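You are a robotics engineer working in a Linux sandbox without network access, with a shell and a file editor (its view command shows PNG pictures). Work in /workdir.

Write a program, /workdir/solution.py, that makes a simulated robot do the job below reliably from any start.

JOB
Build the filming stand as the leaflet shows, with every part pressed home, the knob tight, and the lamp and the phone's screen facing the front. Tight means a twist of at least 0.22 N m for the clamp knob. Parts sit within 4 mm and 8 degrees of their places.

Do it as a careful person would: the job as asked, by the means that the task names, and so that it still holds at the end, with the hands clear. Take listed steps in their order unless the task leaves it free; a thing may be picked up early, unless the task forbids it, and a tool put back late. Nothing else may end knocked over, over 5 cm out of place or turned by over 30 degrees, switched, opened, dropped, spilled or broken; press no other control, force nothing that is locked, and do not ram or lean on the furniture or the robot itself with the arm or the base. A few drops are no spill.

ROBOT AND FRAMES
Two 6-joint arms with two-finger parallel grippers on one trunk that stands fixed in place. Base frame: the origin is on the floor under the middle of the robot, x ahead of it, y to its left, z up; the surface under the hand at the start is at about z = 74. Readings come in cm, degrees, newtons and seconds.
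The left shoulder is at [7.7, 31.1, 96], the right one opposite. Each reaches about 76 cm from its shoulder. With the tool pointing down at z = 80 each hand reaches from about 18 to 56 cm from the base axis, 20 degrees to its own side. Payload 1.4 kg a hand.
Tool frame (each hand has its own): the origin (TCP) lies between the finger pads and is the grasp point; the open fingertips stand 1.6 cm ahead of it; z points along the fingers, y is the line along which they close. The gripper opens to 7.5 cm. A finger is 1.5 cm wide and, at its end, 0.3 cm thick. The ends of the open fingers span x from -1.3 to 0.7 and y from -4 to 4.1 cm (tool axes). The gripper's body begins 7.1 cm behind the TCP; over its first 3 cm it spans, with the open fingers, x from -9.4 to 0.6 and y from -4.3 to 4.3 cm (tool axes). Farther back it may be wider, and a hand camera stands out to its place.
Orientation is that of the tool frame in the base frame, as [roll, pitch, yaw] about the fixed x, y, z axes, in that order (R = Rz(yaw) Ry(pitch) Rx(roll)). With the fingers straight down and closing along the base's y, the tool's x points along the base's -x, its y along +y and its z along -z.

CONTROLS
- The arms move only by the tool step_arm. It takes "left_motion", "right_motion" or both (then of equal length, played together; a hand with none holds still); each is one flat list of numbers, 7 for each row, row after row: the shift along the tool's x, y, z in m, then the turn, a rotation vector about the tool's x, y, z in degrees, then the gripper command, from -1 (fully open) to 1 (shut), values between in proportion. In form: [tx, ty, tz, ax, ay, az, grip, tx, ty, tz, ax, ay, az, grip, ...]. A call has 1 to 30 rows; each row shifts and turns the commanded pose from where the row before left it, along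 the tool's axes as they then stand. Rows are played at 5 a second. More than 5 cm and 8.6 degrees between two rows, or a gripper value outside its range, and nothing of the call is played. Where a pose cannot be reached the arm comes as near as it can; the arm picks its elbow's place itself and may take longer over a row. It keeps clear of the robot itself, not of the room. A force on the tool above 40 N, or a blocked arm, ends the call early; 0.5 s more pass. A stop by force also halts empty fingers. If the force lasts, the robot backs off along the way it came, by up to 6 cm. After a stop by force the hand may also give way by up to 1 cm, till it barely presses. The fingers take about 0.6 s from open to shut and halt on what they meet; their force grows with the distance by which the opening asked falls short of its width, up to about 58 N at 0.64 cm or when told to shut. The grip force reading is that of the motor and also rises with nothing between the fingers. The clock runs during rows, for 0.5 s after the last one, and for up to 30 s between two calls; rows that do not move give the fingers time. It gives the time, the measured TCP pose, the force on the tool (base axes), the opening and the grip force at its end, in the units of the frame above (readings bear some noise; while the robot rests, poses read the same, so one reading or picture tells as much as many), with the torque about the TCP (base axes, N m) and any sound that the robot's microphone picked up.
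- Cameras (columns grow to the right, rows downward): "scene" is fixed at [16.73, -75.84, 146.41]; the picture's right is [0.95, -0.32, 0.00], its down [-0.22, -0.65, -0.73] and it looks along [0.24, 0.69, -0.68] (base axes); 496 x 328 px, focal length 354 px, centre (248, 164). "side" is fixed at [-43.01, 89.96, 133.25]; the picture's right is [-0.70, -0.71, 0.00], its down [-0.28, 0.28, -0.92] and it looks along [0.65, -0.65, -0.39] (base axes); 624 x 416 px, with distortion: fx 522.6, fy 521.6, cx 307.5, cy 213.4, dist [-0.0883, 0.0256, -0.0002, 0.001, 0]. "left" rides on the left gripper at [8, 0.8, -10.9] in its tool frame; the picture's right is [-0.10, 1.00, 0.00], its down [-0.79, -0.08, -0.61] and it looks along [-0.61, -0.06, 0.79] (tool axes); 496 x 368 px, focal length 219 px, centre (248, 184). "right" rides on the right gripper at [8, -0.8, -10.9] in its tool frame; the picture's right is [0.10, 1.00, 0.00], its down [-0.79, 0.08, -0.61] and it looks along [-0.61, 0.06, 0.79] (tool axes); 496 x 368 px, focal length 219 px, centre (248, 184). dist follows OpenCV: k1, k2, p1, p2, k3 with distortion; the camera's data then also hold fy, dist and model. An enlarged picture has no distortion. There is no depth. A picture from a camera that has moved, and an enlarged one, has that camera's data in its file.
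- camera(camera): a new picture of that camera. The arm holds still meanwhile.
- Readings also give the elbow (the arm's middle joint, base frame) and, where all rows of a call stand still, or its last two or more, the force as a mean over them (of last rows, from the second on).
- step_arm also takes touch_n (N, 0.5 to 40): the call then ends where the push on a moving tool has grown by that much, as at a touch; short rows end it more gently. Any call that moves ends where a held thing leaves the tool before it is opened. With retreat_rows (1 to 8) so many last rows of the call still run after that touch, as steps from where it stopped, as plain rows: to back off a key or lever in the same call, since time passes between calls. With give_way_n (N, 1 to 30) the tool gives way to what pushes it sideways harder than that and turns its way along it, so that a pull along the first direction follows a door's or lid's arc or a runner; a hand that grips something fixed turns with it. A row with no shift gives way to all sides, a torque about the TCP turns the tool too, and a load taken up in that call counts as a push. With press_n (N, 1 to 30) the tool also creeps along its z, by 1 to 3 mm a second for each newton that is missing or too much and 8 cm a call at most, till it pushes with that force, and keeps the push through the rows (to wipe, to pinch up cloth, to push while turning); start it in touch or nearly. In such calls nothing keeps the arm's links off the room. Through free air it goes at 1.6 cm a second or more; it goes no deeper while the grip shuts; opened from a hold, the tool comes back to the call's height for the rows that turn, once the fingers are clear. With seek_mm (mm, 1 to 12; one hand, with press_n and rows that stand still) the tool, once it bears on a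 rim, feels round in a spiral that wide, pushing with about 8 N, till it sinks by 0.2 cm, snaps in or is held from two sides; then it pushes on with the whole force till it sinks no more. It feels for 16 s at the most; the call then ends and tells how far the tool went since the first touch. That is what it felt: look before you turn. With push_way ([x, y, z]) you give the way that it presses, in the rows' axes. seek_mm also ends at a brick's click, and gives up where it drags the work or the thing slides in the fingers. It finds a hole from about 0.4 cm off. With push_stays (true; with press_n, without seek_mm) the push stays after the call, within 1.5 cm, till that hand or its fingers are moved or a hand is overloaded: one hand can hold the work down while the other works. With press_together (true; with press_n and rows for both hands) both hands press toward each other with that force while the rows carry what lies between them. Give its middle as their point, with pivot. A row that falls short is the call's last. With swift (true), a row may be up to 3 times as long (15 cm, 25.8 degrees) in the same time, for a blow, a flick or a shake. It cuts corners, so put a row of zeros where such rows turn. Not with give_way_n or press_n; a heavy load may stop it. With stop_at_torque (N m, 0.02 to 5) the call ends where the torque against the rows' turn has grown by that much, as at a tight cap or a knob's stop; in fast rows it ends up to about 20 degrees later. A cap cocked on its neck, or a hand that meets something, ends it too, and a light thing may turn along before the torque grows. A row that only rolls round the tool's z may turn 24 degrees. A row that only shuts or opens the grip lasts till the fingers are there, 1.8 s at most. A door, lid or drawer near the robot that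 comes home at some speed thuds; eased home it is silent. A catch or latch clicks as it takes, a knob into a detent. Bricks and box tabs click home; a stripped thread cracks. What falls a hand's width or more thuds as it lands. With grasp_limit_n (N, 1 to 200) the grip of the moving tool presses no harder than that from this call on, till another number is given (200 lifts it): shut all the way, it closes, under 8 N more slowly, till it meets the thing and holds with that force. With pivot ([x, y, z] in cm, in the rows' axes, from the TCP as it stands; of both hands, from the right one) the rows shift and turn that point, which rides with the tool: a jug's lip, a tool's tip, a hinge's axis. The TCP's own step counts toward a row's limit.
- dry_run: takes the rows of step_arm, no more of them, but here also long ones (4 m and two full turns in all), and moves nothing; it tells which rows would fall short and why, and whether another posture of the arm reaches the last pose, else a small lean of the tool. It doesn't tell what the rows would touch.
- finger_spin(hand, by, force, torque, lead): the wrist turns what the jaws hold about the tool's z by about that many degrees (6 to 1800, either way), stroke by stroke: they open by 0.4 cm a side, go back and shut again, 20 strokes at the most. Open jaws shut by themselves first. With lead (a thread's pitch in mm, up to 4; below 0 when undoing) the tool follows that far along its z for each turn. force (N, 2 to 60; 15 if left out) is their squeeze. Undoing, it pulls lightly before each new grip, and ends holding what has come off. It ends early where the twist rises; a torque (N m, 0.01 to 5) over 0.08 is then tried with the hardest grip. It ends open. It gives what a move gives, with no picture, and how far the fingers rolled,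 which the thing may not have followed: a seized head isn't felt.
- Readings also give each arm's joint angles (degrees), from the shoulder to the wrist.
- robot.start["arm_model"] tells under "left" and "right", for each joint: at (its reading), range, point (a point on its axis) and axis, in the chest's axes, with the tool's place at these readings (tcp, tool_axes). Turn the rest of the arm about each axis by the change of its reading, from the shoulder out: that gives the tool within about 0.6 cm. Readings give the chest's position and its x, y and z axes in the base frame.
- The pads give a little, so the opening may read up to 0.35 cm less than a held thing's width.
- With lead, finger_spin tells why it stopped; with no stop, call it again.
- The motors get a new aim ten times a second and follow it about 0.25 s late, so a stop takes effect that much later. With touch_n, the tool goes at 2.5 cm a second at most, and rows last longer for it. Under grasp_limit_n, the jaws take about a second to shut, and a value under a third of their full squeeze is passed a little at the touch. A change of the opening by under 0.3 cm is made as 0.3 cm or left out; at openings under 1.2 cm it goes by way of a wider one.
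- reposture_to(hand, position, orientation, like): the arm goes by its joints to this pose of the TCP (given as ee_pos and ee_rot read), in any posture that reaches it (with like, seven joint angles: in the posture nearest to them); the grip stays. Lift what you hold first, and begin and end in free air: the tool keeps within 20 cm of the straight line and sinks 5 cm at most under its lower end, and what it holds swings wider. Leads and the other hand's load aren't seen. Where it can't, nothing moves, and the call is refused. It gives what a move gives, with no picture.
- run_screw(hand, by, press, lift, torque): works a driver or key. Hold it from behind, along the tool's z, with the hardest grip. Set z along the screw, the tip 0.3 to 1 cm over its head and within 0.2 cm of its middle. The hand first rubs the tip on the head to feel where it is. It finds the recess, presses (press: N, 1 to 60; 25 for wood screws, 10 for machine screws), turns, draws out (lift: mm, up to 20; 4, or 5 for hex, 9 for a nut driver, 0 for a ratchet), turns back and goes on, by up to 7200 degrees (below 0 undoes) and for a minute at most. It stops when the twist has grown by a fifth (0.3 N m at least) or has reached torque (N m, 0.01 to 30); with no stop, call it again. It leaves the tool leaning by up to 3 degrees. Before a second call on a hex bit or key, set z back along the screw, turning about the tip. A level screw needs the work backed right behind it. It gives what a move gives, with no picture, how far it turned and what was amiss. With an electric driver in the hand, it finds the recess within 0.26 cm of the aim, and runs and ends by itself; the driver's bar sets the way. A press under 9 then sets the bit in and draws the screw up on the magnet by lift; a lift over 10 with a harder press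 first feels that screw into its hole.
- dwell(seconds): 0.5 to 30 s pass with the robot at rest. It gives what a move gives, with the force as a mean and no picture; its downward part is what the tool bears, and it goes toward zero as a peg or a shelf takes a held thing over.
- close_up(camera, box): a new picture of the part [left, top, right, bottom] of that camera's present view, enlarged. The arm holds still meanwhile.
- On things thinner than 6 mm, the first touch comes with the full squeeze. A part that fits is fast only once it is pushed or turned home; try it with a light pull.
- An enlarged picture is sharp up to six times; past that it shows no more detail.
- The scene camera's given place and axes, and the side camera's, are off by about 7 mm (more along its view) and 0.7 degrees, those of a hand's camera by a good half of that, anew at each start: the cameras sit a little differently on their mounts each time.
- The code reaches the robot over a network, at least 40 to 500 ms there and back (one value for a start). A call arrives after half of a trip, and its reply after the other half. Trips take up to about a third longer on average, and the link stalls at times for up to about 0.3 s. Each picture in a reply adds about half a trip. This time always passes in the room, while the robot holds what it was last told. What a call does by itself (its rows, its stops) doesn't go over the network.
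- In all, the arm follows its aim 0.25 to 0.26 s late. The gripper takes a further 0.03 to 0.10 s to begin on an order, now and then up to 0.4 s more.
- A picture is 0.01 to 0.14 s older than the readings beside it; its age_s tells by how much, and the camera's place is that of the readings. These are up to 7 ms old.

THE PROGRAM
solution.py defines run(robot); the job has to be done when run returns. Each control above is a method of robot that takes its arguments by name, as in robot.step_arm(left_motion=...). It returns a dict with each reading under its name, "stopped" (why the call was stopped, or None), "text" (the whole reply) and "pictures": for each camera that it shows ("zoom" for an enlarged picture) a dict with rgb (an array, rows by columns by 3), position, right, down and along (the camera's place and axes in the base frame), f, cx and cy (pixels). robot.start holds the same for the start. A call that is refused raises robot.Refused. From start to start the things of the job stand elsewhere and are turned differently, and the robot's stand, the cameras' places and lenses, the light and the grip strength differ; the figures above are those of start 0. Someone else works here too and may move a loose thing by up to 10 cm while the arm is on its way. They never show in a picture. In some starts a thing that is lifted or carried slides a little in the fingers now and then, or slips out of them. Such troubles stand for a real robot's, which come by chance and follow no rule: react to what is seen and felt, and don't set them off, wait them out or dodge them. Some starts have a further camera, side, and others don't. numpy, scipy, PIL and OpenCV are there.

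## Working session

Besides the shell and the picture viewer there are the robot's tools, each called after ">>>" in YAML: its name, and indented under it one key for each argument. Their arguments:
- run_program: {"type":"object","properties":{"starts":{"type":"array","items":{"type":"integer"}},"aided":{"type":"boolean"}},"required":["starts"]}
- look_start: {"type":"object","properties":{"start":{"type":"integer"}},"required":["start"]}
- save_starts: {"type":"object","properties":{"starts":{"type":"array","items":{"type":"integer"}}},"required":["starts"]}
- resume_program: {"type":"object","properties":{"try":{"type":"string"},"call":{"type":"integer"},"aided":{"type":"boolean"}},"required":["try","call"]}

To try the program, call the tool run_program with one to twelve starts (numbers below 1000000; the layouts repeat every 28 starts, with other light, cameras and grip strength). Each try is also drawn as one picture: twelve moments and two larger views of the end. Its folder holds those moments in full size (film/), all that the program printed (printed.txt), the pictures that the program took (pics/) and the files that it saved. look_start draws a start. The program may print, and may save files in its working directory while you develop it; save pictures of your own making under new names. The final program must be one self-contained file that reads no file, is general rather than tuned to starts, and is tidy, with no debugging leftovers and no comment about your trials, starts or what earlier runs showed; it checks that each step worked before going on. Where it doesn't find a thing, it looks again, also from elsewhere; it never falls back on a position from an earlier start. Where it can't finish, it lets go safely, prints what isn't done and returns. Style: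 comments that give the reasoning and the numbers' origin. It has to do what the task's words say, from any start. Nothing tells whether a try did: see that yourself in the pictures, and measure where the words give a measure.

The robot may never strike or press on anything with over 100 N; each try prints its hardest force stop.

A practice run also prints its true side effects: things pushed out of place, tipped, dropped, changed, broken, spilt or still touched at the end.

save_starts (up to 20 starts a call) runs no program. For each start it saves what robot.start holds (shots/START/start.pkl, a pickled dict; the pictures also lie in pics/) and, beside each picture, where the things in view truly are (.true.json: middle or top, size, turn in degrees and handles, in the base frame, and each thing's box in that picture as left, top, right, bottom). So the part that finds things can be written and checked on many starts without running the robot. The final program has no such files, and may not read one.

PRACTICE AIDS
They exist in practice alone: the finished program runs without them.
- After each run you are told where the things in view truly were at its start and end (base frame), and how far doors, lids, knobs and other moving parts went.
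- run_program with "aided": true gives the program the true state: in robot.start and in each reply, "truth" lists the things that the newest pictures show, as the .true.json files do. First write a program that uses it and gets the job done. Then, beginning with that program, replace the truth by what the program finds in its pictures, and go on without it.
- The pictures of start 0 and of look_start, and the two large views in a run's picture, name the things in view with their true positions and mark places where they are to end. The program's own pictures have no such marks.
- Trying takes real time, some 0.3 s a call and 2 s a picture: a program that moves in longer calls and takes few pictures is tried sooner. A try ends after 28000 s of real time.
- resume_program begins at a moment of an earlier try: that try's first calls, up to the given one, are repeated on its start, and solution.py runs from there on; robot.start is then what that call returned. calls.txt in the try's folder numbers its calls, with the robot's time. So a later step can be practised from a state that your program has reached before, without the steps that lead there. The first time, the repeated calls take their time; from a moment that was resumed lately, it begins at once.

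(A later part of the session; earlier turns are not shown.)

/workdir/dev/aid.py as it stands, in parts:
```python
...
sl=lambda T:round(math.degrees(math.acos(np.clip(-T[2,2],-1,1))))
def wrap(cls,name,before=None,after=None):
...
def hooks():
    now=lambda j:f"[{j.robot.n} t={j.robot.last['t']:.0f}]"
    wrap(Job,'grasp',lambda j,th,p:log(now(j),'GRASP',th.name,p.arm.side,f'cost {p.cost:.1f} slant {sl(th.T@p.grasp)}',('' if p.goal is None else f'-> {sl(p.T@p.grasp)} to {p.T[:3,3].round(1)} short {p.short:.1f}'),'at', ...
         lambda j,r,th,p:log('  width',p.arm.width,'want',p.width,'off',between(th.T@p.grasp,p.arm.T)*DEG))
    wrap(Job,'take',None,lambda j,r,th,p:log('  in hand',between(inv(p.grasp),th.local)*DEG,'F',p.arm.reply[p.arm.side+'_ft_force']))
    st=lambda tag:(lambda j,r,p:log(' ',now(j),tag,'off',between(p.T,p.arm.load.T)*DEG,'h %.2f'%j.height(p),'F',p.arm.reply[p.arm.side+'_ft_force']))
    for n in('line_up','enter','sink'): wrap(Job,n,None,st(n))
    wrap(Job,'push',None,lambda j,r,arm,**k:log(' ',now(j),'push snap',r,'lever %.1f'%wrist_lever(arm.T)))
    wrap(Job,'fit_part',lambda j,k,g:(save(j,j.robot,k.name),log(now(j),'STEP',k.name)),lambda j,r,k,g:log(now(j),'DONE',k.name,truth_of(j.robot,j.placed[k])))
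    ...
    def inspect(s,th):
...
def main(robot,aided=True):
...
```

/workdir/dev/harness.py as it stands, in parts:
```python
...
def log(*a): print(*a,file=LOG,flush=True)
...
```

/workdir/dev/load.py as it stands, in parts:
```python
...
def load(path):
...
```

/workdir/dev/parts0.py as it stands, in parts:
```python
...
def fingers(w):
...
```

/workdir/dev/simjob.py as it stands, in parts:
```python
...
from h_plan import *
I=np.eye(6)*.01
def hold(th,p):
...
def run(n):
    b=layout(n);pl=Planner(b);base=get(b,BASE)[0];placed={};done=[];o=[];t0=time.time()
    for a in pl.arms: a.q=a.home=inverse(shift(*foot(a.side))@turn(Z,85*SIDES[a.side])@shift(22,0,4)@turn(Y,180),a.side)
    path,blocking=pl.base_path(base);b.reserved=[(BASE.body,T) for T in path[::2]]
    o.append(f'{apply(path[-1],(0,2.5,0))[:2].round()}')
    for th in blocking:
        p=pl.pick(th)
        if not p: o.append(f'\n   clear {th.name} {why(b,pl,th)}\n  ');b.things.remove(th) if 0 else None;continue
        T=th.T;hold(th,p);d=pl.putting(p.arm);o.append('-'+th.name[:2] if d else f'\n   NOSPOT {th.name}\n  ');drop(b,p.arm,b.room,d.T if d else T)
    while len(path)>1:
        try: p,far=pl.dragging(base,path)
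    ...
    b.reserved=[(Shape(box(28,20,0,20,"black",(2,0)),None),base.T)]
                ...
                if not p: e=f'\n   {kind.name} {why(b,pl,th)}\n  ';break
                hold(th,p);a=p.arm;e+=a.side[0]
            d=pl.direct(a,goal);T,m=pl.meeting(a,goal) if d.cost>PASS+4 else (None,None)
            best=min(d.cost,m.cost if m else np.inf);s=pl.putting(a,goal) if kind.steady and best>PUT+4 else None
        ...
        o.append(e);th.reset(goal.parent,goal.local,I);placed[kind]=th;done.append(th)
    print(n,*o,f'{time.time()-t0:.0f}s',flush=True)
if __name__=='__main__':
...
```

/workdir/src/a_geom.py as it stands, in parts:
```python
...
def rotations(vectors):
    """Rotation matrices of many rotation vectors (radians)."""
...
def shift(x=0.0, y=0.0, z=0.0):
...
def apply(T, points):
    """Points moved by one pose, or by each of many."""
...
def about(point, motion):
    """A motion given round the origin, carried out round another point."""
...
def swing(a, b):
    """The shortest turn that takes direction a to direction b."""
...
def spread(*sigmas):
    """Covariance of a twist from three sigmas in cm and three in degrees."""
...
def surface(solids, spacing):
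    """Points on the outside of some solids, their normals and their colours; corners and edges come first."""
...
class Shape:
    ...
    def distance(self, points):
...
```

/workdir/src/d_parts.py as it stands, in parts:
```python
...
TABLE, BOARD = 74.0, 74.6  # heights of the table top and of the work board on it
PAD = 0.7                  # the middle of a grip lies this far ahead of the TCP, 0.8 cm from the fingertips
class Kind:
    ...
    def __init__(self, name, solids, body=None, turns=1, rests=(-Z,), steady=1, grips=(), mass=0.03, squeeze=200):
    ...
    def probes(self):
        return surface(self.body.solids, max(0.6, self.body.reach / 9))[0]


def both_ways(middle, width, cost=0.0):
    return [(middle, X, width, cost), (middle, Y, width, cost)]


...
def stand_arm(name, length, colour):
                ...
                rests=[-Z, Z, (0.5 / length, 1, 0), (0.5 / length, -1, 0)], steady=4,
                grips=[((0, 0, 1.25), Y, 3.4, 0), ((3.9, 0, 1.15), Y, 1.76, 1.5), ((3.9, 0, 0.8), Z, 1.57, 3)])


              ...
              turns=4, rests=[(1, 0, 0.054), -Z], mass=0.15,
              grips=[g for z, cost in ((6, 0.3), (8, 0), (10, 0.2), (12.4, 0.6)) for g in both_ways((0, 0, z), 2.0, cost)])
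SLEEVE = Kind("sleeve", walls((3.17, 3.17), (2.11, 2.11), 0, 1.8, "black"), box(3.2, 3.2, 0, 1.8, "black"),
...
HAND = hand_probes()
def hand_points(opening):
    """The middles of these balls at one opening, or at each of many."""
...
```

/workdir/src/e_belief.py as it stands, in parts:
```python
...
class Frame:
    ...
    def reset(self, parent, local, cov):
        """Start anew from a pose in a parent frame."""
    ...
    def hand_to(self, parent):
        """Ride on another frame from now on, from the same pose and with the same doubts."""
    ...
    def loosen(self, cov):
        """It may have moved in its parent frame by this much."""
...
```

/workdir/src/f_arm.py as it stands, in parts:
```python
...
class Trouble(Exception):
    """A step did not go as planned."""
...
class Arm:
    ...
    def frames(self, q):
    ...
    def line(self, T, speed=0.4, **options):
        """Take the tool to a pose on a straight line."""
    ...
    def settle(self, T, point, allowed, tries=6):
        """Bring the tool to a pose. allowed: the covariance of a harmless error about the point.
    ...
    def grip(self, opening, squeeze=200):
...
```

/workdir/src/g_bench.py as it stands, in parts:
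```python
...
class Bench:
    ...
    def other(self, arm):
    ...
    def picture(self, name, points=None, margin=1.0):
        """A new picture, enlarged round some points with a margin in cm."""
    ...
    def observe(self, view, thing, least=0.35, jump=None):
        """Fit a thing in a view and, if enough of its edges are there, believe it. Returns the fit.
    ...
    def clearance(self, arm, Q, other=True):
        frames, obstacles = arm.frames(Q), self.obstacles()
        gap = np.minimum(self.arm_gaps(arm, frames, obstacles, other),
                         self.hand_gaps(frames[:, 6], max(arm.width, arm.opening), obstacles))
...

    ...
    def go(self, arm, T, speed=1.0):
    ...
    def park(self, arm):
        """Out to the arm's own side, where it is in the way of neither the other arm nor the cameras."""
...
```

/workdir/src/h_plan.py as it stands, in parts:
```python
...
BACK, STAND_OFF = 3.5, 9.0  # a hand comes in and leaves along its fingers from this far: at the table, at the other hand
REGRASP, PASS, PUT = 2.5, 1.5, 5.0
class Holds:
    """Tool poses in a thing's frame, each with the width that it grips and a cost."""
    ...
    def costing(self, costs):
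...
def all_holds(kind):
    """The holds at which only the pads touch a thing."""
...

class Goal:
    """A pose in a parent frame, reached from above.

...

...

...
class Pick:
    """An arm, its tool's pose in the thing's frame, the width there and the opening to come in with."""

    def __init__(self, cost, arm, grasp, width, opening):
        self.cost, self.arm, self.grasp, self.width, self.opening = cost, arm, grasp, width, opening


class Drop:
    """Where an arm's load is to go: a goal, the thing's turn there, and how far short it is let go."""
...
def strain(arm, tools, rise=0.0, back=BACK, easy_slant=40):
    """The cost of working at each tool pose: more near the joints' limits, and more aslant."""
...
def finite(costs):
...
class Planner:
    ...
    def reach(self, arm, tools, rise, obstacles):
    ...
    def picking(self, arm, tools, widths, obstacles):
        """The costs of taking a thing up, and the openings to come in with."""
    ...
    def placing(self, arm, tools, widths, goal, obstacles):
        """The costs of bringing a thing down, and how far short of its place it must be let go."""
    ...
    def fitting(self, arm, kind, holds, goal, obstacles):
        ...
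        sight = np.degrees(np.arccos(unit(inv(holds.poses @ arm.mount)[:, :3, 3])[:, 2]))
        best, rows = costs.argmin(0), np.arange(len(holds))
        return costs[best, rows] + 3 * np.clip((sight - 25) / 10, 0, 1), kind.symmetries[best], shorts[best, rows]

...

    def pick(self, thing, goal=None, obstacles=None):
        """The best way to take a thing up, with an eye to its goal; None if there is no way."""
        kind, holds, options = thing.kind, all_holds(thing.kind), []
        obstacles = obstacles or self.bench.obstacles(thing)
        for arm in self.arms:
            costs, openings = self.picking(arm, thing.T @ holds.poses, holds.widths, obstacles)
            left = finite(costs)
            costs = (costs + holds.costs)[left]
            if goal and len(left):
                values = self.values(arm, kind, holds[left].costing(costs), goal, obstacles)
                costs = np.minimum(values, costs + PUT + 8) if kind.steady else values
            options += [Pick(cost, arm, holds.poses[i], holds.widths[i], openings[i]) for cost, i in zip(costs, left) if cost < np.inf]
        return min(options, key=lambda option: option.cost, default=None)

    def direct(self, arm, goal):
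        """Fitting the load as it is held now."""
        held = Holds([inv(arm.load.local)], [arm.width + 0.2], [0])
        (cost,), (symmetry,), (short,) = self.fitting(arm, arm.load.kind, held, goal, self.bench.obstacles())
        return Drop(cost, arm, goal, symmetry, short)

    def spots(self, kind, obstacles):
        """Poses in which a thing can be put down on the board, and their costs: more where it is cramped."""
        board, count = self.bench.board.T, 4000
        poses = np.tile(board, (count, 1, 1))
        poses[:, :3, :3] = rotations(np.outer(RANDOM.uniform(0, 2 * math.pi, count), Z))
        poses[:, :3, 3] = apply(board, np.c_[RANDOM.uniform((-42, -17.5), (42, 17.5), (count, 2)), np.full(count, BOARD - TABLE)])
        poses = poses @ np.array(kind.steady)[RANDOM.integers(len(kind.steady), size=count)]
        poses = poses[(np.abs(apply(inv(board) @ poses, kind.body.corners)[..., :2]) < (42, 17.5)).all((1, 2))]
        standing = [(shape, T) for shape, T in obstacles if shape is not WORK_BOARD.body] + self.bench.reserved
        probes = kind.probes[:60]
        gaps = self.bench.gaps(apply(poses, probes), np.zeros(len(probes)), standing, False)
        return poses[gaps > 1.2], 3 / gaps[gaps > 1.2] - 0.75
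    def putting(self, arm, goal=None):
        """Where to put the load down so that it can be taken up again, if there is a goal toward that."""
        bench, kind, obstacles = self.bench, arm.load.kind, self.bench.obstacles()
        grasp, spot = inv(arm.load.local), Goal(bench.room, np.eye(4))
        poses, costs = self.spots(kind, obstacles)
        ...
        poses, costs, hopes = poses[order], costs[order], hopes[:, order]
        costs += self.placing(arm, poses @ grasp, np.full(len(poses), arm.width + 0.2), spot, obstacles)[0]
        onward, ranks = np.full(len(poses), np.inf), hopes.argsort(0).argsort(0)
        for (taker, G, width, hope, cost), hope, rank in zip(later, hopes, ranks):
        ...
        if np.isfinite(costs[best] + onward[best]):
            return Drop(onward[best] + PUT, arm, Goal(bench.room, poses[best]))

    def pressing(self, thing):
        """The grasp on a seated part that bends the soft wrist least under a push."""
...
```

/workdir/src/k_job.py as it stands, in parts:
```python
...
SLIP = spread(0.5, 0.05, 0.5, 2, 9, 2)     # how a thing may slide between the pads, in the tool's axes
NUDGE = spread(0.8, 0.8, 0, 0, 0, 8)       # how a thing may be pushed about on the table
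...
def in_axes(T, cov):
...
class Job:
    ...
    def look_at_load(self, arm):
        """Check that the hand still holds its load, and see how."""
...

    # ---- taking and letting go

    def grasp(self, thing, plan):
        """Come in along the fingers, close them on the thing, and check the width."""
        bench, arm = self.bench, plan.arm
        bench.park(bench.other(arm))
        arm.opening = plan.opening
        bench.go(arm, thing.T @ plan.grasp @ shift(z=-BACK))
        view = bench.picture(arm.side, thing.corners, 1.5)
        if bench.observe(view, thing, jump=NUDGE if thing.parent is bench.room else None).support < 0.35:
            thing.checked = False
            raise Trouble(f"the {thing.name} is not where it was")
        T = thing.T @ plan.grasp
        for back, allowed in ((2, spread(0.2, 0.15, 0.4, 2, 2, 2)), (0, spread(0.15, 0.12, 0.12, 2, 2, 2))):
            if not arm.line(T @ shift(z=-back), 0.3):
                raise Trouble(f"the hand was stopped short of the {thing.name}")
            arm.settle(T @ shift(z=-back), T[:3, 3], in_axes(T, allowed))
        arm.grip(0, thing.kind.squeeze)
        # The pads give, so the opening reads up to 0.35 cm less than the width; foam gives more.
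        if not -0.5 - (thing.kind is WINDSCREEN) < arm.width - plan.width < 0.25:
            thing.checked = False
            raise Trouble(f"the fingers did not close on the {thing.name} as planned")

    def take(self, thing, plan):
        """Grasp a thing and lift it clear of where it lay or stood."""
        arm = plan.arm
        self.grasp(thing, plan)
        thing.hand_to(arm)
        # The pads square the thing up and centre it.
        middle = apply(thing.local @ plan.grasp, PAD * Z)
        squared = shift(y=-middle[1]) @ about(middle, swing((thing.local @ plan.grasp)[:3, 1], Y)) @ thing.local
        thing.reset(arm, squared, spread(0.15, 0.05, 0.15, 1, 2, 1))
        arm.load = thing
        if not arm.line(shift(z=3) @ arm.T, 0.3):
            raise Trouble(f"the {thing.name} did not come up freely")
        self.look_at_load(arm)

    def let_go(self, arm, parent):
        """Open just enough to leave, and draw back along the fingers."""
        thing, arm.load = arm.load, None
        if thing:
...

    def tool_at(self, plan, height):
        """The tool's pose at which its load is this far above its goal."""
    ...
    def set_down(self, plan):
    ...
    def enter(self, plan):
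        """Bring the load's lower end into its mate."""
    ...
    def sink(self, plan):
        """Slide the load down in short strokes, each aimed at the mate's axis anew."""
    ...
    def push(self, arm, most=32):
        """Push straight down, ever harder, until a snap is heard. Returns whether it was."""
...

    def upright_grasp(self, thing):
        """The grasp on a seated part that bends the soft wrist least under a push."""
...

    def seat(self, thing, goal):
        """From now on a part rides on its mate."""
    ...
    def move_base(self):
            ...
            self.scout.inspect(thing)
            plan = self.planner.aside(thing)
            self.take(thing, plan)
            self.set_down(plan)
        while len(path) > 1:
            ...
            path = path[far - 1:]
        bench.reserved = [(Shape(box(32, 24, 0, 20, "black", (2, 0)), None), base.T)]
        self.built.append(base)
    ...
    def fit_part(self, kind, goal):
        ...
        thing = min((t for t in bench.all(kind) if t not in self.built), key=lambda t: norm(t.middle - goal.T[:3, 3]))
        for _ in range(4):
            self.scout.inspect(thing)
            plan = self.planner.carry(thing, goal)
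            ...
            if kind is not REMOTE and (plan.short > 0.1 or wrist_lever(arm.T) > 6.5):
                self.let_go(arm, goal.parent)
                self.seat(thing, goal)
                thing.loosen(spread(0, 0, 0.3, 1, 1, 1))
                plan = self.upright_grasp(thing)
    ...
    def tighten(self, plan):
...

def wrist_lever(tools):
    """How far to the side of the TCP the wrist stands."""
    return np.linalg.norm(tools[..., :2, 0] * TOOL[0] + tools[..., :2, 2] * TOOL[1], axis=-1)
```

```bash
cd /workdir && python3 - <<'E'
s=open('src/k_job.py').read()
a=s.index("    # ---- taking and letting go");b=s.index("    def tool_at")
s=s[:a]+'''    # ---- taking and letting go

    def grasp(self, thing, pick):
        """Come in along the fingers, close them on the thing, and check the width."""
        bench, arm = self.bench, pick.arm
        offered = isinstance(thing.parent, Arm)
        if not offered:
            bench.park(bench.other(arm))
        arm.opening = pick.opening
        bench.go(arm, thing.T @ pick.grasp @ shift(z=-STAND_OFF if offered else -BACK))
        for back in (BACK, 2) if offered else (2,):
            view = bench.picture(arm.side, thing.corners, 2.5 if back == BACK else 1.5)
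            if bench.observe(view, thing, jump=SLIP if offered else NUDGE if thing.parent is bench.room else None).support < 0.35:
                thing.checked = False
                raise Trouble(f"the {thing.name} is not where it was")
            if not arm.line(thing.T @ pick.grasp @ shift(z=-back), 0.3):
                raise Trouble(f"the hand was stopped short of the {thing.name}")
        T = thing.T @ pick.grasp
        arm.settle(T @ shift(z=-2), T[:3, 3], in_axes(T, spread(0.2, 0.15, 0.4, 2, 2, 2)))
        if not arm.line(T, 0.3):
            raise Trouble(f"the hand was stopped short of the {thing.name}")
        arm.settle(T, T[:3, 3], in_axes(T, spread(0.15, 0.12, 0.12, 2, 2, 2)))
        arm.grip(0, thing.kind.squeeze)
        # The pads give, so the opening reads up to 0.35 cm less than the width; foam gives more.
        if not -0.5 - (thing.kind is WINDSCREEN) < arm.width - pick.width < 0.25:
            thing.checked = False
            raise Trouble(f"the fingers did not close on the {thing.name} as planned")

    def take(self, thing, pick):
        """Grasp a thing and lift it clear of where it lay or stood, or have the other hand let go of it."""
        arm, giver = pick.arm, thing.parent if isinstance(thing.parent, Arm) else None
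        self.grasp(thing, pick)
        if giver:
            self.let_go(giver, arm, STAND_OFF)
        else:
            thing.hand_to(arm)
        # The pads square the thing up and centre it.
        middle = apply(thing.local @ pick.grasp, PAD * Z)
        squared = shift(y=-middle[1]) @ about(middle, swing((thing.local @ pick.grasp)[:3, 1], Y)) @ thing.local
        thing.reset(arm, squared, spread(0.15, 0.05, 0.15, 1, 2, 1))
        arm.load = thing
        if giver:
            self.bench.park(giver)
        elif not arm.line(shift(z=3) @ arm.T, 0.3):
            raise Trouble(f"the {thing.name} did not come up freely")
        self.look_at_load(arm)

    def let_go(self, arm, parent, back=BACK):
        """Open just enough to leave, and draw back along the fingers."""
        thing, arm.load = arm.load, None
        if thing:
            thing.hand_to(parent)
        arm.grip(arm.width + 1.2)
        arm.line(arm.T @ shift(z=-back))

    def fetch(self, thing, goal):
        """Get a part into a grasp with which it can be fitted."""
        bench, planner = self.bench, self.planner
        for _ in range(6):
            if not isinstance(thing.parent, Arm):
                self.scout.inspect(thing)
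                pick = planner.pick(thing, goal)
                if pick is None:
                    raise Trouble(f"no way to take the {thing.name}")
                self.take(thing, pick)
            arm = thing.parent
            direct = planner.direct(arm, goal)
            meeting, pick = planner.meeting(arm, goal) if direct.cost > PASS + 4 else (None, None)
            cost = min(direct.cost, pick.cost if pick else np.inf)
            spot = planner.putting(arm, goal) if thing.kind.steady and cost > PUT + 4 else None
            if spot and spot.cost < cost:
                self.set_down(spot)
            elif cost < direct.cost:
                bench.go(arm, meeting @ inv(thing.local))
                self.look_at_load(arm)
                self.take(thing, pick)
            elif cost < np.inf:
                return direct
        raise Trouble(f"no way to carry the {thing.name}")

'''+s[b:]
a=s.index("    def upright_grasp");b=s.index("    def seat")
s=s[:a]+s[b:]
s=s.replace("""            plan = self.planner.aside(thing)
            self.take(thing, plan)
            self.set_down(plan)""","""            pick = self.planner.pick(thing)
            self.take(thing, pick)
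            self.set_down(self.planner.putting(pick.arm))""")
s=s.replace("box(32, 24, 0, 20","box(28, 20, 0, 20")
a=s.index("        for _ in range(4):\n            self.scout.inspect(thing)");b=s.index("        self.let_go(arm, goal.parent)\n        self.seat(thing, goal)\n        self.built")
s=s[:a]+'''        plan = self.fetch(thing, goal)
        arm = plan.arm
        self.enter(plan)
        self.sink(plan)
        if goal.finish == "turn":
            self.tighten(plan)
        elif goal.finish == "press":
            if plan.short > 0.1 or wrist_lever(arm.T) > 7:
                self.let_go(arm, goal.parent)
                self.seat(thing, goal)
                thing.loosen(spread(0, 0, 0.3, 1, 1, 1))
                pick = self.planner.pressing(thing)
                arm = pick.arm
                self.grasp(thing, pick)
            self.push(arm)
'''+s[b:]
s=s[:s.index("\n\ndef wrist_lever")]
open('src/k_job.py','w').write(s)
s=open('src/g_bench.py').read()
s=s.replace("""        frames, obstacles = arm.frames(Q), self.obstacles()
""","""        frames = arm.frames(Q)
        obstacles = self.obstacles() + [(t.kind.body, t.T) for t in self.things if other and t.parent is self.other(arm)]
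""")
open('src/g_bench.py','w').write(s)
s=open('dev/aid.py').read()
s=s.replace("""f'cost {p.cost:.1f} slant {sl(th.T@p.grasp)}',('' if p.goal is None else f'-> {sl(p.T@p.grasp)} to {p.T[:3,3].round(1)} short {p.short:.1f}'),'at'""","""f'cost {p.cost:.1f} slant {sl(th.T@p.grasp)}','at'""")
s=s.replace("""    wrap(Job,'push'""","""    wrap(Job,'enter',lambda j,p:log(now(j),'FIT',p.arm.side,f'cost {p.cost:.1f} slant {sl(j.tool_at(p,0))} short {p.short:.1f}'))
    wrap(Job,'set_down',lambda j,p:log(now(j),'PUT',p.T[:3,3]))
    wrap(Job,'push'""")
open('dev/aid.py','w').write(s)
E
cat > solution.py <<'E'
import sys; sys.path[:0]=['/workdir/src','/workdir/dev']
import aid
def run(robot): aid.main(robot)
E
cat > sj <<'E'
#!/bin/bash
cd /workdir; ./py dev/simjob.py $(seq 0 2 27) > /tmp/o1 2>&1 & ./py dev/simjob.py $(seq 1 2 27) > /tmp/o2 2>&1; wait; cat /tmp/o1 /tmp/o2 | sed 's/  */ /g; s/sl:l[0-9]* //g; s/\. / /g; s/\.\]/]/g' > /tmp/sj.txt
E
./sj; cat /tmp/sj.txt | cut -c1-220
```

```text
0 [38 13] -sl -lo >l5 sh:l0 
 column NOPICK@[58 -4] reach 193 alone 19 ['phone', 'cradle']
 sh:l0 lo:l0 me:l25 cl:l0 cr:r15 la:rl40 
 microphone STUCK mi:l
 ph:r25 wi:r_rl0 15s
2 [40 12] -sh -mi >r40 sh:r0 co:rl5 sh:l0 lo:l0 me:l5 cl:l0 cr:r15 la:rl10 mi:l_rl5 ph:r25 
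 windscreen STUCK wi:r
 12s
4 [44 15] -sl -sl >l5 sh:r10 co:r65 sh:l0 lo:l35 me:l5 cl:l0 cr:r25 
 lamp NOPICK@[ 66 -40] reach 24 alone 0 []
 
 microphone NOPICK@[ 65 -19] reach 102 alone 6 ['parts block']
 ph:r35 wi:rl0 8s
6 [41 14] -me >l25 sh:r10 co:rl5 sh:l35 lo:l0 me:l10 cl:l0 cr:r20 
 lamp NOPICK@[ 60 -35] reach 4 alone 2 ['parts block']
 mi:rl5 ph:r30 
 windscreen STUCK wi:r
 9s
8 [40 11] -sl >l10 sh:r0 co:rl5 
 short arm NOPICK@[62 29] reach 0 alone 0 []
 lo:l0 me:l5 cl:l0 cr:r15 la:r10 
 microphone NOPICK@[63 -3] reach 355 alone 0 []
 ph:r25 wi:rl15 6s
10 [39 12] -me >l15 sh:r0 
 column NOPICK@[ 65 -15] reach 75 alone 0 []
 sh:l35 lo:l0 me:l5 cl:l0 
 cradle NOPICK@[ 55 -42] reach 103 alone 0 []
 la:r10 
 microphone NOPICK@[ 28 -11] reach 218 alone 0 []
 ph:r25 wi:rl15 3s
12 [40 12] -sl >l25 sh:r0 co:rl5 sh:l5 lo:l0 me:r35 cl:l0 cr:r15 la:r10 mi:rl20 ph:r25 wi:r_rl15 10s
14 [37 15] -sh -me >l20 sh:r30 
 column NOPICK@[ 63 -12] reach 229 alone 0 []
 sh:l0 lo:l0 me:l0 cl:r_l0 cr:r15 la:rl5 
 microphone NOPICK@[56 -4] reach 165 alone 10 ['phone']
 ph:r25 wi:rl0 6s
16 [39 12] -me >l10 sh:r10 co:rl5 sh:l25 lo:l_l0 me:l5 cl:l0 cr:r15 la:r10 mi:rl0 ph:r25 wi:rl0 7s
18 [41 15] >l15 sh:l0 co:r35 sh:l5 lo:l5 me:l45 cl:r_l0 cr:rl30 la:rl10 mi:rl0 ph:r30 wi:rl0 6s
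20 [39 13] -sl 
 NOSPOT medium arm
 >r20 sh:r0 co:rl5 sh:l5 lo:l5 me:l10 cl:r_l0 cr:rl5 la:rl10 mi:rl5 ph:r25 
 windscreen STUCK wi:r
 11s
22 [38 12] -sl 
 NOSPOT medium arm
 >r15 sh:r0 co:rl30 sh:l_l0 lo:l0 me:l_l5 cl:r_l0 cr:r15 la:rl10 
 microphone NOPICK@[ 58 -51] reach 95 alone 12 ['parts block']
 ph:r20 wi:l45 9s
24 [39 13] -sl -sl >r20 sh:r0 co:rl5 sh:l35 lo:l_l0 me:l5 cl:r_l0 cr:rl15 la:r_rl40 mi:rl0 ph:r25 wi:rl30 12s
26 [41 13] -lo 
 NOSPOT windscreen
 >r20 sh:r10 co:rl5 sh:l35 lo:l0 me:l_l5 cl:r_l0 cr:r10 la:rl10 mi:rl0 ph:r25 
 windscreen NOPICK@[33 4] reach 851 alone 131 []
 12s
1 [41 14] -me 
 NOSPOT windscreen
 >l15 sh:l0 co:rl5 sh:l5 lo:l_l5 me:l_l5 cl:r_l0 cr:rl30 la:rl25 
 microphone STUCK mi:r
 ph:r30 
 windscreen NOPICK@[32 5] reach 996 alone 235 ['shutter remote']
 16s
3 [41 13] -sl -me -sh >l0 sh:l0 co:rl5 sh:l0 
 long arm NOPICK@[68 16] reach 16 alone 0 []
 me:l5 cl:l0 cr:rl15 la:rl10 mi:r_rl5 ph:r30 wi:rl0 12s
5 [38 9] -sh -lo >l30 >l10 sh:r0 co:rl5 sh:l0 lo:l5 me:l5 cl:l0 
 cradle NOPICK@[ 58 -43] reach 100 alone 2 ['lamp']
 la:r5 mi:rl5 ph:r20 wi:rl30 7s
7 [39 12] -lo >l5 sh:r10 co:rl5 sh:l10 lo:l0 me:r35 cl:l0 
 cradle NOPICK@[20 -9] reach 201 alone 0 []
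 la:rl10 mi:r_rl5 ph:r25 
 windscreen STUCK wi:r
 12s
9 [42 14] -lo >l5 sh:r10 co:rl5 
 short arm NOPICK@[64 9] reach 18 alone 0 []
 lo:l0 me:l5 cl:r_l0 
 cradle NOPICK@[ 69 -18] reach 226 alone 0 []
 la:r15 
 microphone NOPICK@[64 -1] reach 291 alone 0 ['work board']
 ph:r30 wi:rl15 4s
11 [38 13] -sh -sl -lo >l15 sh:r0 co:rl5 sh:l0 lo:l0 
 medium arm NOPICK@[21 -1] reach 63 alone 0 []
 cl:r_l0 cr:rl15 la:rl10 mi:rl5 ph:r25 wi:rl0 10s
13 [38 12] >l10 sh:r0 co:rl20 sh:l0 lo:l0 me:l5 cl:r_l0 cr:rl15 la:rl40 mi:rl5 ph:r25 wi:rl0 8s
15 [40 15] -sl -sl >l5 sh:r0 
 column NOPICK@[ 66 -24] reach 141 alone 0 []
 sh:l15 lo:l0 me:l_l5 cl:l0 cr:rl15 la:r15 mi:r_rl0 ph:r30 wi:rl0 12s
17 [41 12] -sh >l5 sh:r0 co:rl5 sh:l0 lo:l_l0 me:l5 cl:l0 cr:r15 la:rl10 
 microphone NOPICK@[ 67 -30] reach 150 alone 0 []
 ph:r25 
 windscreen NOPICK@[72 -7] reach 388 alone 0 []
 6s
19 [38 12] -sl -sh -me >l5 sh:r0 co:rl5 sh:l0 lo:l5 me:l5 cl:r_l0 cr:rl15 la:rl40 mi:rl5 ph:r25 wi:rl15 11s
21 [41 13] -sl -sl -me >l5 sh:r0 
 column NOPICK@[68 1] reach 158 alone 0 []
 
 short arm NOPICK@[66 9] reach 23 alone 0 []
 lo:l0 me:l5 cl:r_l0 cr:rl5 
 lamp STUCK la:r
 
 microphone STUCK mi:r
 ph:r30 
 windscreen STUCK wi:r
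 14s
23 [38 13] -sh -sl >l5 sh:r10 
 column NOPICK@[64 -5] reach 155 alone 0 []
 sh:l0 lo:l_l0 me:l_l0 cl:l0 cr:r15 la:r10 
 microphone STUCK mi:r
 ph:r25 wi:rl0 10s
25 [38 10] -me -cr >r15 sh:r10 co:rl5 sh:l0 lo:l5 me:r25 cl:r_l0 cr:lr10 la:r10 
 microphone NOPICK@[ 65 -19] reach 107 alone 9 ['phone']
 ph:r20 wi:l75 9s
27 [39 14] -sl -me >r20 sh:r10 
 column NOPICK@[ 62 -18] reach 146 alone 0 []
 
 short arm NOPICK@[66 -4] reach 28 alone 0 []
 lo:l5 
 sleeve NOPICK@[64 9] reach 27 alone 1 []
 me:l0 cl:r_l0 cr:r15 la:r_rl10 mi:rl0 ph:r25 wi:l_rl0 12s
```

```bash
cd /workdir && python3 - <<'E'
s=open('src/h_plan.py').read()
s=s.replace('''class Goal:
''','''def skewed_holds(kind, T, arm):
    """Pinches at a slant to a thing's faces, within an arm's reach. Pads hold up to some 45 degrees askew."""
    count, plain = 30000, all_holds(kind)
    skews = RANDOM.uniform((-32, 0, -46), (32, 0, 46), (count, 3))
    poses = np.tile(np.eye(4), (count, 1, 1))
    poses[:, :3, :3] = rotations(np.radians(skews))
    poses[:, :3, 3] = PAD * Z + RANDOM.normal(size=(count, 3)) * (0.4, 0, 0.4)
    which = RANDOM.integers(len(plain), size=count)
    poses = plain.poses[which] @ poses @ shift(z=-PAD)
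    keep = finite(strain(arm, T @ poses, 2.5))[:4000]
    poses, skews = poses[keep], skews[keep]
    # What lies between the pads sets the width. It must be nearly as wide 0.35 cm in from the fingertips.
    x, y, z = np.moveaxis(apply(inv(poses), kind.skin), -1, 0)
    low, high, inner_low, inner_high = (sign * np.where((np.abs(x) < 0.6) & (z < tip), sign * y, -99).max(1)
                                        for tip in (1.35, 1.0) for sign in (-1, 1))
    poses[:, :3, 3] += poses[:, :3, 1] * ((low + high) / 2)[:, None]
    keep = (inner_low < low + 0.22) & (inner_high > high - 0.22) & (high - low > 0.8) & (high - low < 6.6)
    holds = Holds(poses, high - low + 0.1, 4 + np.abs(skews) @ (0.12, 0, 0.06))[keep]
    return holds[(kind.body.distance(apply(holds.poses, hand_points(holds.widths + 0.5))) - HAND[:, 3]).min(1, initial=9) > 0]


class Goal:
''',1)
s=s.replace('''        best, rows = costs.argmin(0), np.arange(len(holds))
        return costs[best, rows] + 3 * np.clip((sight - 25) / 10, 0, 1),''','''        askew = np.abs(holds.poses[:, :3, 1] @ np.array([axis for _, axis, _, _ in kind.grips]).T).max(1) < 0.985
        best, rows = costs.argmin(0), np.arange(len(holds))
        return costs[best, rows] + 3 * np.clip((sight - 25) / 10, 0, 1) + 12 * askew,''')
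a=s.index("    def pick(self");b=s.index("    def direct")
s=s[:a]+'''    def pick(self, thing, goal=None, obstacles=None):
        """The best way to take a thing up, with an eye to its goal; None if there is no way."""
        kind, options = thing.kind, []
        obstacles = obstacles or self.bench.obstacles(thing)
        for skewed, arm in itertools.product((False, True), self.arms):
            if skewed and any(option.ease < 7 and not option.skewed for option in options):
                break
            holds = skewed_holds(kind, thing.T, arm) if skewed else all_holds(kind)
            eases, openings = self.picking(arm, thing.T @ holds.poses, holds.widths, obstacles)
            left = finite(eases)
            left = left[np.argsort((eases + holds.costs)[left])[:150 if skewed else None]]
            costs = (eases + holds.costs)[left]
            if goal and len(left):
                values = self.values(arm, kind, holds[left].costing(costs), goal, obstacles)
                costs = np.minimum(values, costs + PUT + 8) if kind.steady else values
            options += [Pick(cost, arm, holds.poses[i], holds.widths[i], openings[i], eases[i], skewed)
                        for cost, i in zip(costs, left) if cost < np.inf]
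        return min(options, key=lambda option: option.cost, default=None)

'''+s[b:]
s=s.replace('''    def __init__(self, cost, arm, grasp, width, opening):
        self.cost, self.arm, self.grasp, self.width, self.opening = cost, arm, grasp, width, opening
''','''    def __init__(self, cost, arm, grasp, width, opening, ease=0.0, skewed=False):
        self.cost, self.arm, self.grasp, self.width, self.opening = cost, arm, grasp, width, opening
        self.ease, self.skewed = ease, skewed
''')
a=s.index("    def spots(");b=s.index("        standing = [(shape")
s=s[:a]+'''    def spots(self, kind, obstacles):
        """Poses on the board or just off its ends in which a thing can be put down, and costs: more where it is cramped."""
        board, count = self.bench.board.T, 5000
        poses = np.tile(board, (count, 1, 1))
        poses[:, :3, :3] = rotations(np.outer(RANDOM.uniform(0, 2 * math.pi, count), Z))
        poses[:, :3, 3] = apply(board, RANDOM.uniform((-54, -17.5, 0), (54, 17.5, 0), (count, 3)))
        poses = poses @ np.array(kind.steady)[RANDOM.integers(len(kind.steady), size=count)]
        x, y, _ = np.abs(apply(inv(board) @ poses, kind.body.corners)).T
        poses[:, 2, 3] += (BOARD - TABLE) * (x.max(0) < 42)
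        poses = poses[((x.max(0) < 42) | (x.min(0) > 42.5)) & (x.max(0) < 55) & (y.max(0) < 17.5)]
'''+s[b:]
s=s.replace("grasp, spot = inv(arm.load.local), Goal(bench.room, np.eye(4))","grasp, spot = inv(arm.load.local), Goal(bench.room, np.eye(4), short=0.6)")
s=s.replace("""        costs += self.placing(arm, poses @ grasp, np.full(len(poses), arm.width + 0.2), spot, obstacles)[0]
""","""        placing, shorts = self.placing(arm, poses @ grasp, np.full(len(poses), arm.width + 0.2), spot, obstacles)
        costs += placing + 4 * shorts
""")
s=s.replace("return Drop(onward[best] + PUT, arm, Goal(bench.room, poses[best]))","return Drop(onward[best] + PUT, arm, Goal(bench.room, poses[best]), short=shorts[best])")
open('src/h_plan.py','w').write(s)
s=open('src/d_parts.py').read()
s=s.replace('''        return surface(self.body.solids, max(0.6, self.body.reach / 9))[0]
''','''        return surface(self.body.solids, max(0.6, self.body.reach / 9))[0]

    @functools.cached_property
    def skin(self):
        return surface(self.body.solids, 0.4)[0]
''')
s=s.replace("""grips=[((0, 0, 1.25), Y, 3.4, 0), ((3.9, 0, 1.15), Y, 1.76, 1.5), ((3.9, 0, 0.8), Z, 1.57, 3)])""","""grips=[((0, 0, 1.25), Y, 3.4, 0), ((3.9, 0, 1.15), Y, 1.76, 1.5), ((3.9, 0, 0.8), Z, 1.57, 3),
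                       ((length, 0, 1.25), Y, 2.4, 4)])""")
s=s.replace("for z, cost in ((6, 0.3), (8, 0), (10, 0.2), (12.4, 0.6))","for z, cost in ((1.1, 1.5), (4, 0.8), (6, 0.3), (8, 0), (10, 0.2), (12.4, 0.6))")
open('src/d_parts.py','w').write(s)
s=open('dev/simjob.py').read()
s=s.replace("hold(th,p);a=p.arm;e+=a.side[0]\n            d=","hold(th,p);a=p.arm;e+=a.side[0]+'*'*p.skewed\n            d=")
s=s.replace("    print(n,*o,","    if not V: o=[e for e in o if '\\n' in e or '*' in e or 'NO' in e or (':' in e and int(''.join(c for c in e if c.isdigit()) or 0)>30)]\n    print(n,*o,").replace("I=np.eye(6)*.01","I=np.eye(6)*.01;V=len(sys.argv)<5")
open('dev/simjob.py','w').write(s)
E
./sj; cat /tmp/sj.txt | tr -d '\n' | sed 's/\([0-9]s\)\([0-9]\)/\1\n\2/g' | sed 's/  */ /g' | cut -c1-260
```

```text
0 co:r*l5 la:rl40 microphone STUCK mi:l 15s
2 11s
4 co:r65 lo:l35 la:r*_rl10 microphone STUCK mi:r* ph:r35 10s
6 sh:l35 me:rl35 la:r*l10 windscreen STUCK wi:r 8s
8 sh:l*8 mi:r*l35 8s
10 co:r*l5 sh:l35 cr:r*l5 mi:r*l5 9s
12 me:r35 10s
14 co:r*l5 mi:r*l5 9s
16 6s
18 7s
20 windscreen STUCK wi:r 10s
22 microphone NOPICK@[ 58 -51] reach 95 alone 12 ['parts block'] wi:l45 10s
24 sh:l35 10s
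26 NOSPOT windscreen windscreen STUCK wi:r* 13s
1 NOSPOT windscreen microphone STUCK mi:r windscreen STUCK wi:r* 18s
3 lo:l*r20 ph:r35 11s
5 cr:r*l15 8s
7 me:r35 cr:r*l0 14s
9 sh:l*_l0 cradle NOPICK@[ 69 -18] reach 226 alone 0 [] mi:l*56 8s
11 me:l40 9s
13 7s
15 co:r*l5 12s
17 microphone STUCK mi:r* windscreen NOPICK@[72 -7] reach 388 alone 0 [] 9s
19 la:rl40 9s
21 co:r*l5 sh:l*_l0 microphone STUCK mi:r windscreen STUCK wi:r 15s
23 co:r*l5 microphone STUCK mi:r 11s
25 mi:r*l0 wi:l75 9s
27 co:r*l5 sh:l*_l0 14s
```

>>> run_program:
  starts: [12,13,16]
  aided: true

```text
start 12: the program ran to its end; ended at 234 s after 146 calls; force stops 0; side effects: none; picture: runs/025_start12/film.png
truly, at the start (base frame, cm): stand base middle [52.1, 2.2, 76.3], turned -87.0 degrees; spacer sleeve middle [32.8, 18.2, 75.5], turned -154.0 degrees; short stand arm middle [55.4, 25.4, 75.6], turned 114.0 degrees; spacer sleeve middle [42.2, 43.1, 75.5], turned 119.0 degrees; long stand arm middle [46.9, 31.4, 75.6], turned -87.0 degrees; spacer sleeve middle [25.8, 24.6, 75.5], turned -62.0 degrees; medium stand arm middle [27.2, -2.9, 75.6], turned 23.0 degrees; phone middle [48.4, -12.1, 78.6], turned -177.0 degrees; shutter remote middle [32.4, -35.9, 75.4], turned 6.0 degrees; square column middle [31.4, -23.1, 75.9], turned 8.0 degrees; clamp knob middle [31.4, -13.9, 75.6], turned 3.0 degrees; microphone middle [34.9, -42.1, 75.1], turned 101.0 degrees; foam windscreen middle [27.5, -31.5, 76.1], turned 10.0 degrees; video lamp middle [48.3, -32.1, 78.7], turned -87.0 degrees; phone cradle middle [48.5, -15.9, 77.1], turned 3.0 degrees; work board middle [41.6, 3.6, 74.3], turned -87.0 degrees
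truly, at the end (base frame, cm): stand base middle [38.3, 11.2, 76.3], turned -91.0 degrees; spacer sleeve middle [31.2, 29.1, 75.5], turned -99.0 degrees; short stand arm middle [53.1, 26.7, 75.6], turned 115.0 degrees; spacer sleeve middle [39.7, 44.0, 75.5], turned 120.0 degrees; long stand arm middle [44.4, 32.5, 75.6], turned -86.0 degrees; spacer sleeve middle [23.5, 25.2, 75.5], turned -60.0 degrees; medium stand arm middle [25.5, -2.2, 75.6], turned 25.0 degrees; phone middle [47.0, -10.9, 78.6], turned -176.0 degrees; shutter remote middle [34.9, 4.4, 76.7], turned 89.0 degrees; square column middle [40.8, 11.2, 83.6], turned 89.0 degrees; clamp knob middle [30.0, -13.1, 75.6], turned 4.0 degrees; microphone middle [34.9, -42.1, 75.1], turned 101.0 degrees; foam windscreen middle [26.6, -31.1, 76.1], turned -73.0 degrees; video lamp middle [47.3, -30.9, 78.7], turned -86.0 degrees; phone cradle middle [47.2, -14.7, 77.1], turned 4.0 degrees; work board middle [39.6, 4.7, 74.3], turned -86.0 degrees

start 13: the program ran to its end; ended at 46 s after 20 calls; force stops 0; side effects: rig cradle is still touched; picture: runs/025_start13/film.png
truly, at the start (base frame, cm): stand base middle [40.8, -1.8, 76.3], turned -89.0 degrees; spacer sleeve middle [59.4, 16.9, 75.2], turned 91.0 degrees; short stand arm middle [52.7, 10.9, 75.6], turned -93.0 degrees; spacer sleeve middle [58.9, 11.5, 75.3], turned 22.0 degrees; long stand arm middle [36.8, 39.0, 75.6], turned -83.0 degrees; spacer sleeve middle [28.9, 36.6, 75.5], turned -149.0 degrees; medium stand arm middle [47.9, 28.6, 75.6], turned -32.0 degrees; phone middle [46.9, -17.7, 78.6], turned -179.0 degrees; shutter remote middle [26.7, -35.5, 75.4], turned 128.0 degrees; square column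 middle [53.8, -8.4, 75.9], turned 52.0 degrees; clamp knob middle [33.6, -18.4, 75.6], turned -76.0 degrees; microphone middle [52.3, -2.5, 75.7], turned -176.0 degrees; foam windscreen middle [35.8, -45.4, 75.7], turned -131.0 degrees; video lamp middle [51.0, -44.0, 75.6], turned -86.0 degrees; phone cradle middle [27.8, -5.6, 75.5], turned -59.0 degrees; phone block middle [46.9, -19.7, 75.7], turned -89.0 degrees
truly, at the end (base frame, cm): stand base middle [40.8, -1.8, 76.3], turned -89.0 degrees; spacer sleeve middle [59.4, 16.9, 75.2], turned 91.0 degrees; short stand arm middle [52.7, 10.9, 75.6], turned -93.0 degrees; spacer sleeve middle [58.9, 11.5, 75.3], turned 22.0 degrees; long stand arm middle [36.8, 39.0, 75.6], turned -83.0 degrees; spacer sleeve middle [28.9, 36.6, 75.5], turned -149.0 degrees; medium stand arm middle [47.9, 28.6, 75.6], turned -32.0 degrees; phone middle [46.9, -17.7, 78.6], turned -179.0 degrees; shutter remote middle [26.7, -35.5, 75.4], turned 128.0 degrees; square column middle [53.8, -8.4, 75.9], turned 52.0 degrees; clamp knob middle [33.6, -18.4, 75.6], turned -76.0 degrees; microphone middle [52.3, -2.5, 75.7], turned -176.0 degrees; foam windscreen middle [35.8, -45.4, 75.7], turned -131.0 degrees; video lamp middle [51.0, -44.0, 75.6], turned -86.0 degrees; phone cradle middle [27.7, -5.8, 78.3], turned -58.0 degrees; work board middle [40.8, -1.8, 74.3], turned -89.0 degrees

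start 16: the program ran to its end; ended at 624 s after 367 calls; force stops 0; side effects: none; picture: runs/025_start16/film.png
truly, at the start (base frame, cm): stand base middle [53.0, 4.8, 76.3], turned 93.0 degrees; spacer sleeve middle [42.1, 25.7, 75.5], turned 93.0 degrees; short stand arm middle [58.9, 24.9, 75.6], turned 30.0 degrees; spacer sleeve middle [33.0, 44.0, 75.5], turned -174.0 degrees; long stand arm middle [58.7, 39.4, 75.6], turned 178.0 degrees; spacer sleeve middle [47.4, 41.0, 75.5], turned -174.0 degrees; medium stand arm middle [34.0, 15.2, 75.6], turned 160.0 degrees; phone middle [51.1, -9.9, 78.6], turned 180.0 degrees; shutter remote middle [41.9, -41.3, 74.8], turned 29.0 degrees; square column middle [31.0, -33.6, 75.8], turned -113.0 degrees; clamp knob middle [37.9, -10.8, 75.6], turned 63.0 degrees; microphone middle [25.7, -22.5, 75.1], turned -170.0 degrees; foam windscreen middle [47.1, -39.7, 75.5], turned 15.0 degrees; video lamp middle [50.0, -29.9, 78.7], turned -90.0 degrees; phone cradle middle [51.1, -13.7, 77.1], turned 0.0 degrees; work board middle [45.2, 6.1, 74.3], turned -90.0 degrees
truly, at the end (base frame, cm): stand base middle [49.8, 8.0, 76.3], turned -172.0 degrees; spacer sleeve middle [50.2, 5.5, 79.3], turned 99.0 degrees; short stand arm middle [53.7, 6.0, 81.1], turned -172.0 degrees; spacer sleeve middle [32.4, 44.2, 75.5], turned -174.0 degrees; long stand arm middle [58.1, 39.8, 75.6], turned 178.0 degrees; spacer sleeve middle [46.8, 41.3, 75.5], turned -173.0 degrees; medium stand arm middle [36.5, 31.0, 75.6], turned -47.0 degrees; phone middle [50.9, -9.6, 78.6], turned -180.0 degrees; shutter remote middle [42.7, 10.4, 76.7], turned 8.0 degrees; square column middle [50.2, 5.5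, 83.6], turned -82.0 degrees; clamp knob middle [37.7, -10.6, 75.6], turned 63.0 degrees; microphone middle [25.7, -22.5, 75.1], turned -170.0 degrees; foam windscreen middle [47.1, -39.7, 75.5], turned 15.0 degrees; video lamp middle [49.9, -29.6, 78.7], turned -90.0 degrees; phone cradle middle [50.9, -13.4, 77.1], turned 0.0 degrees
```

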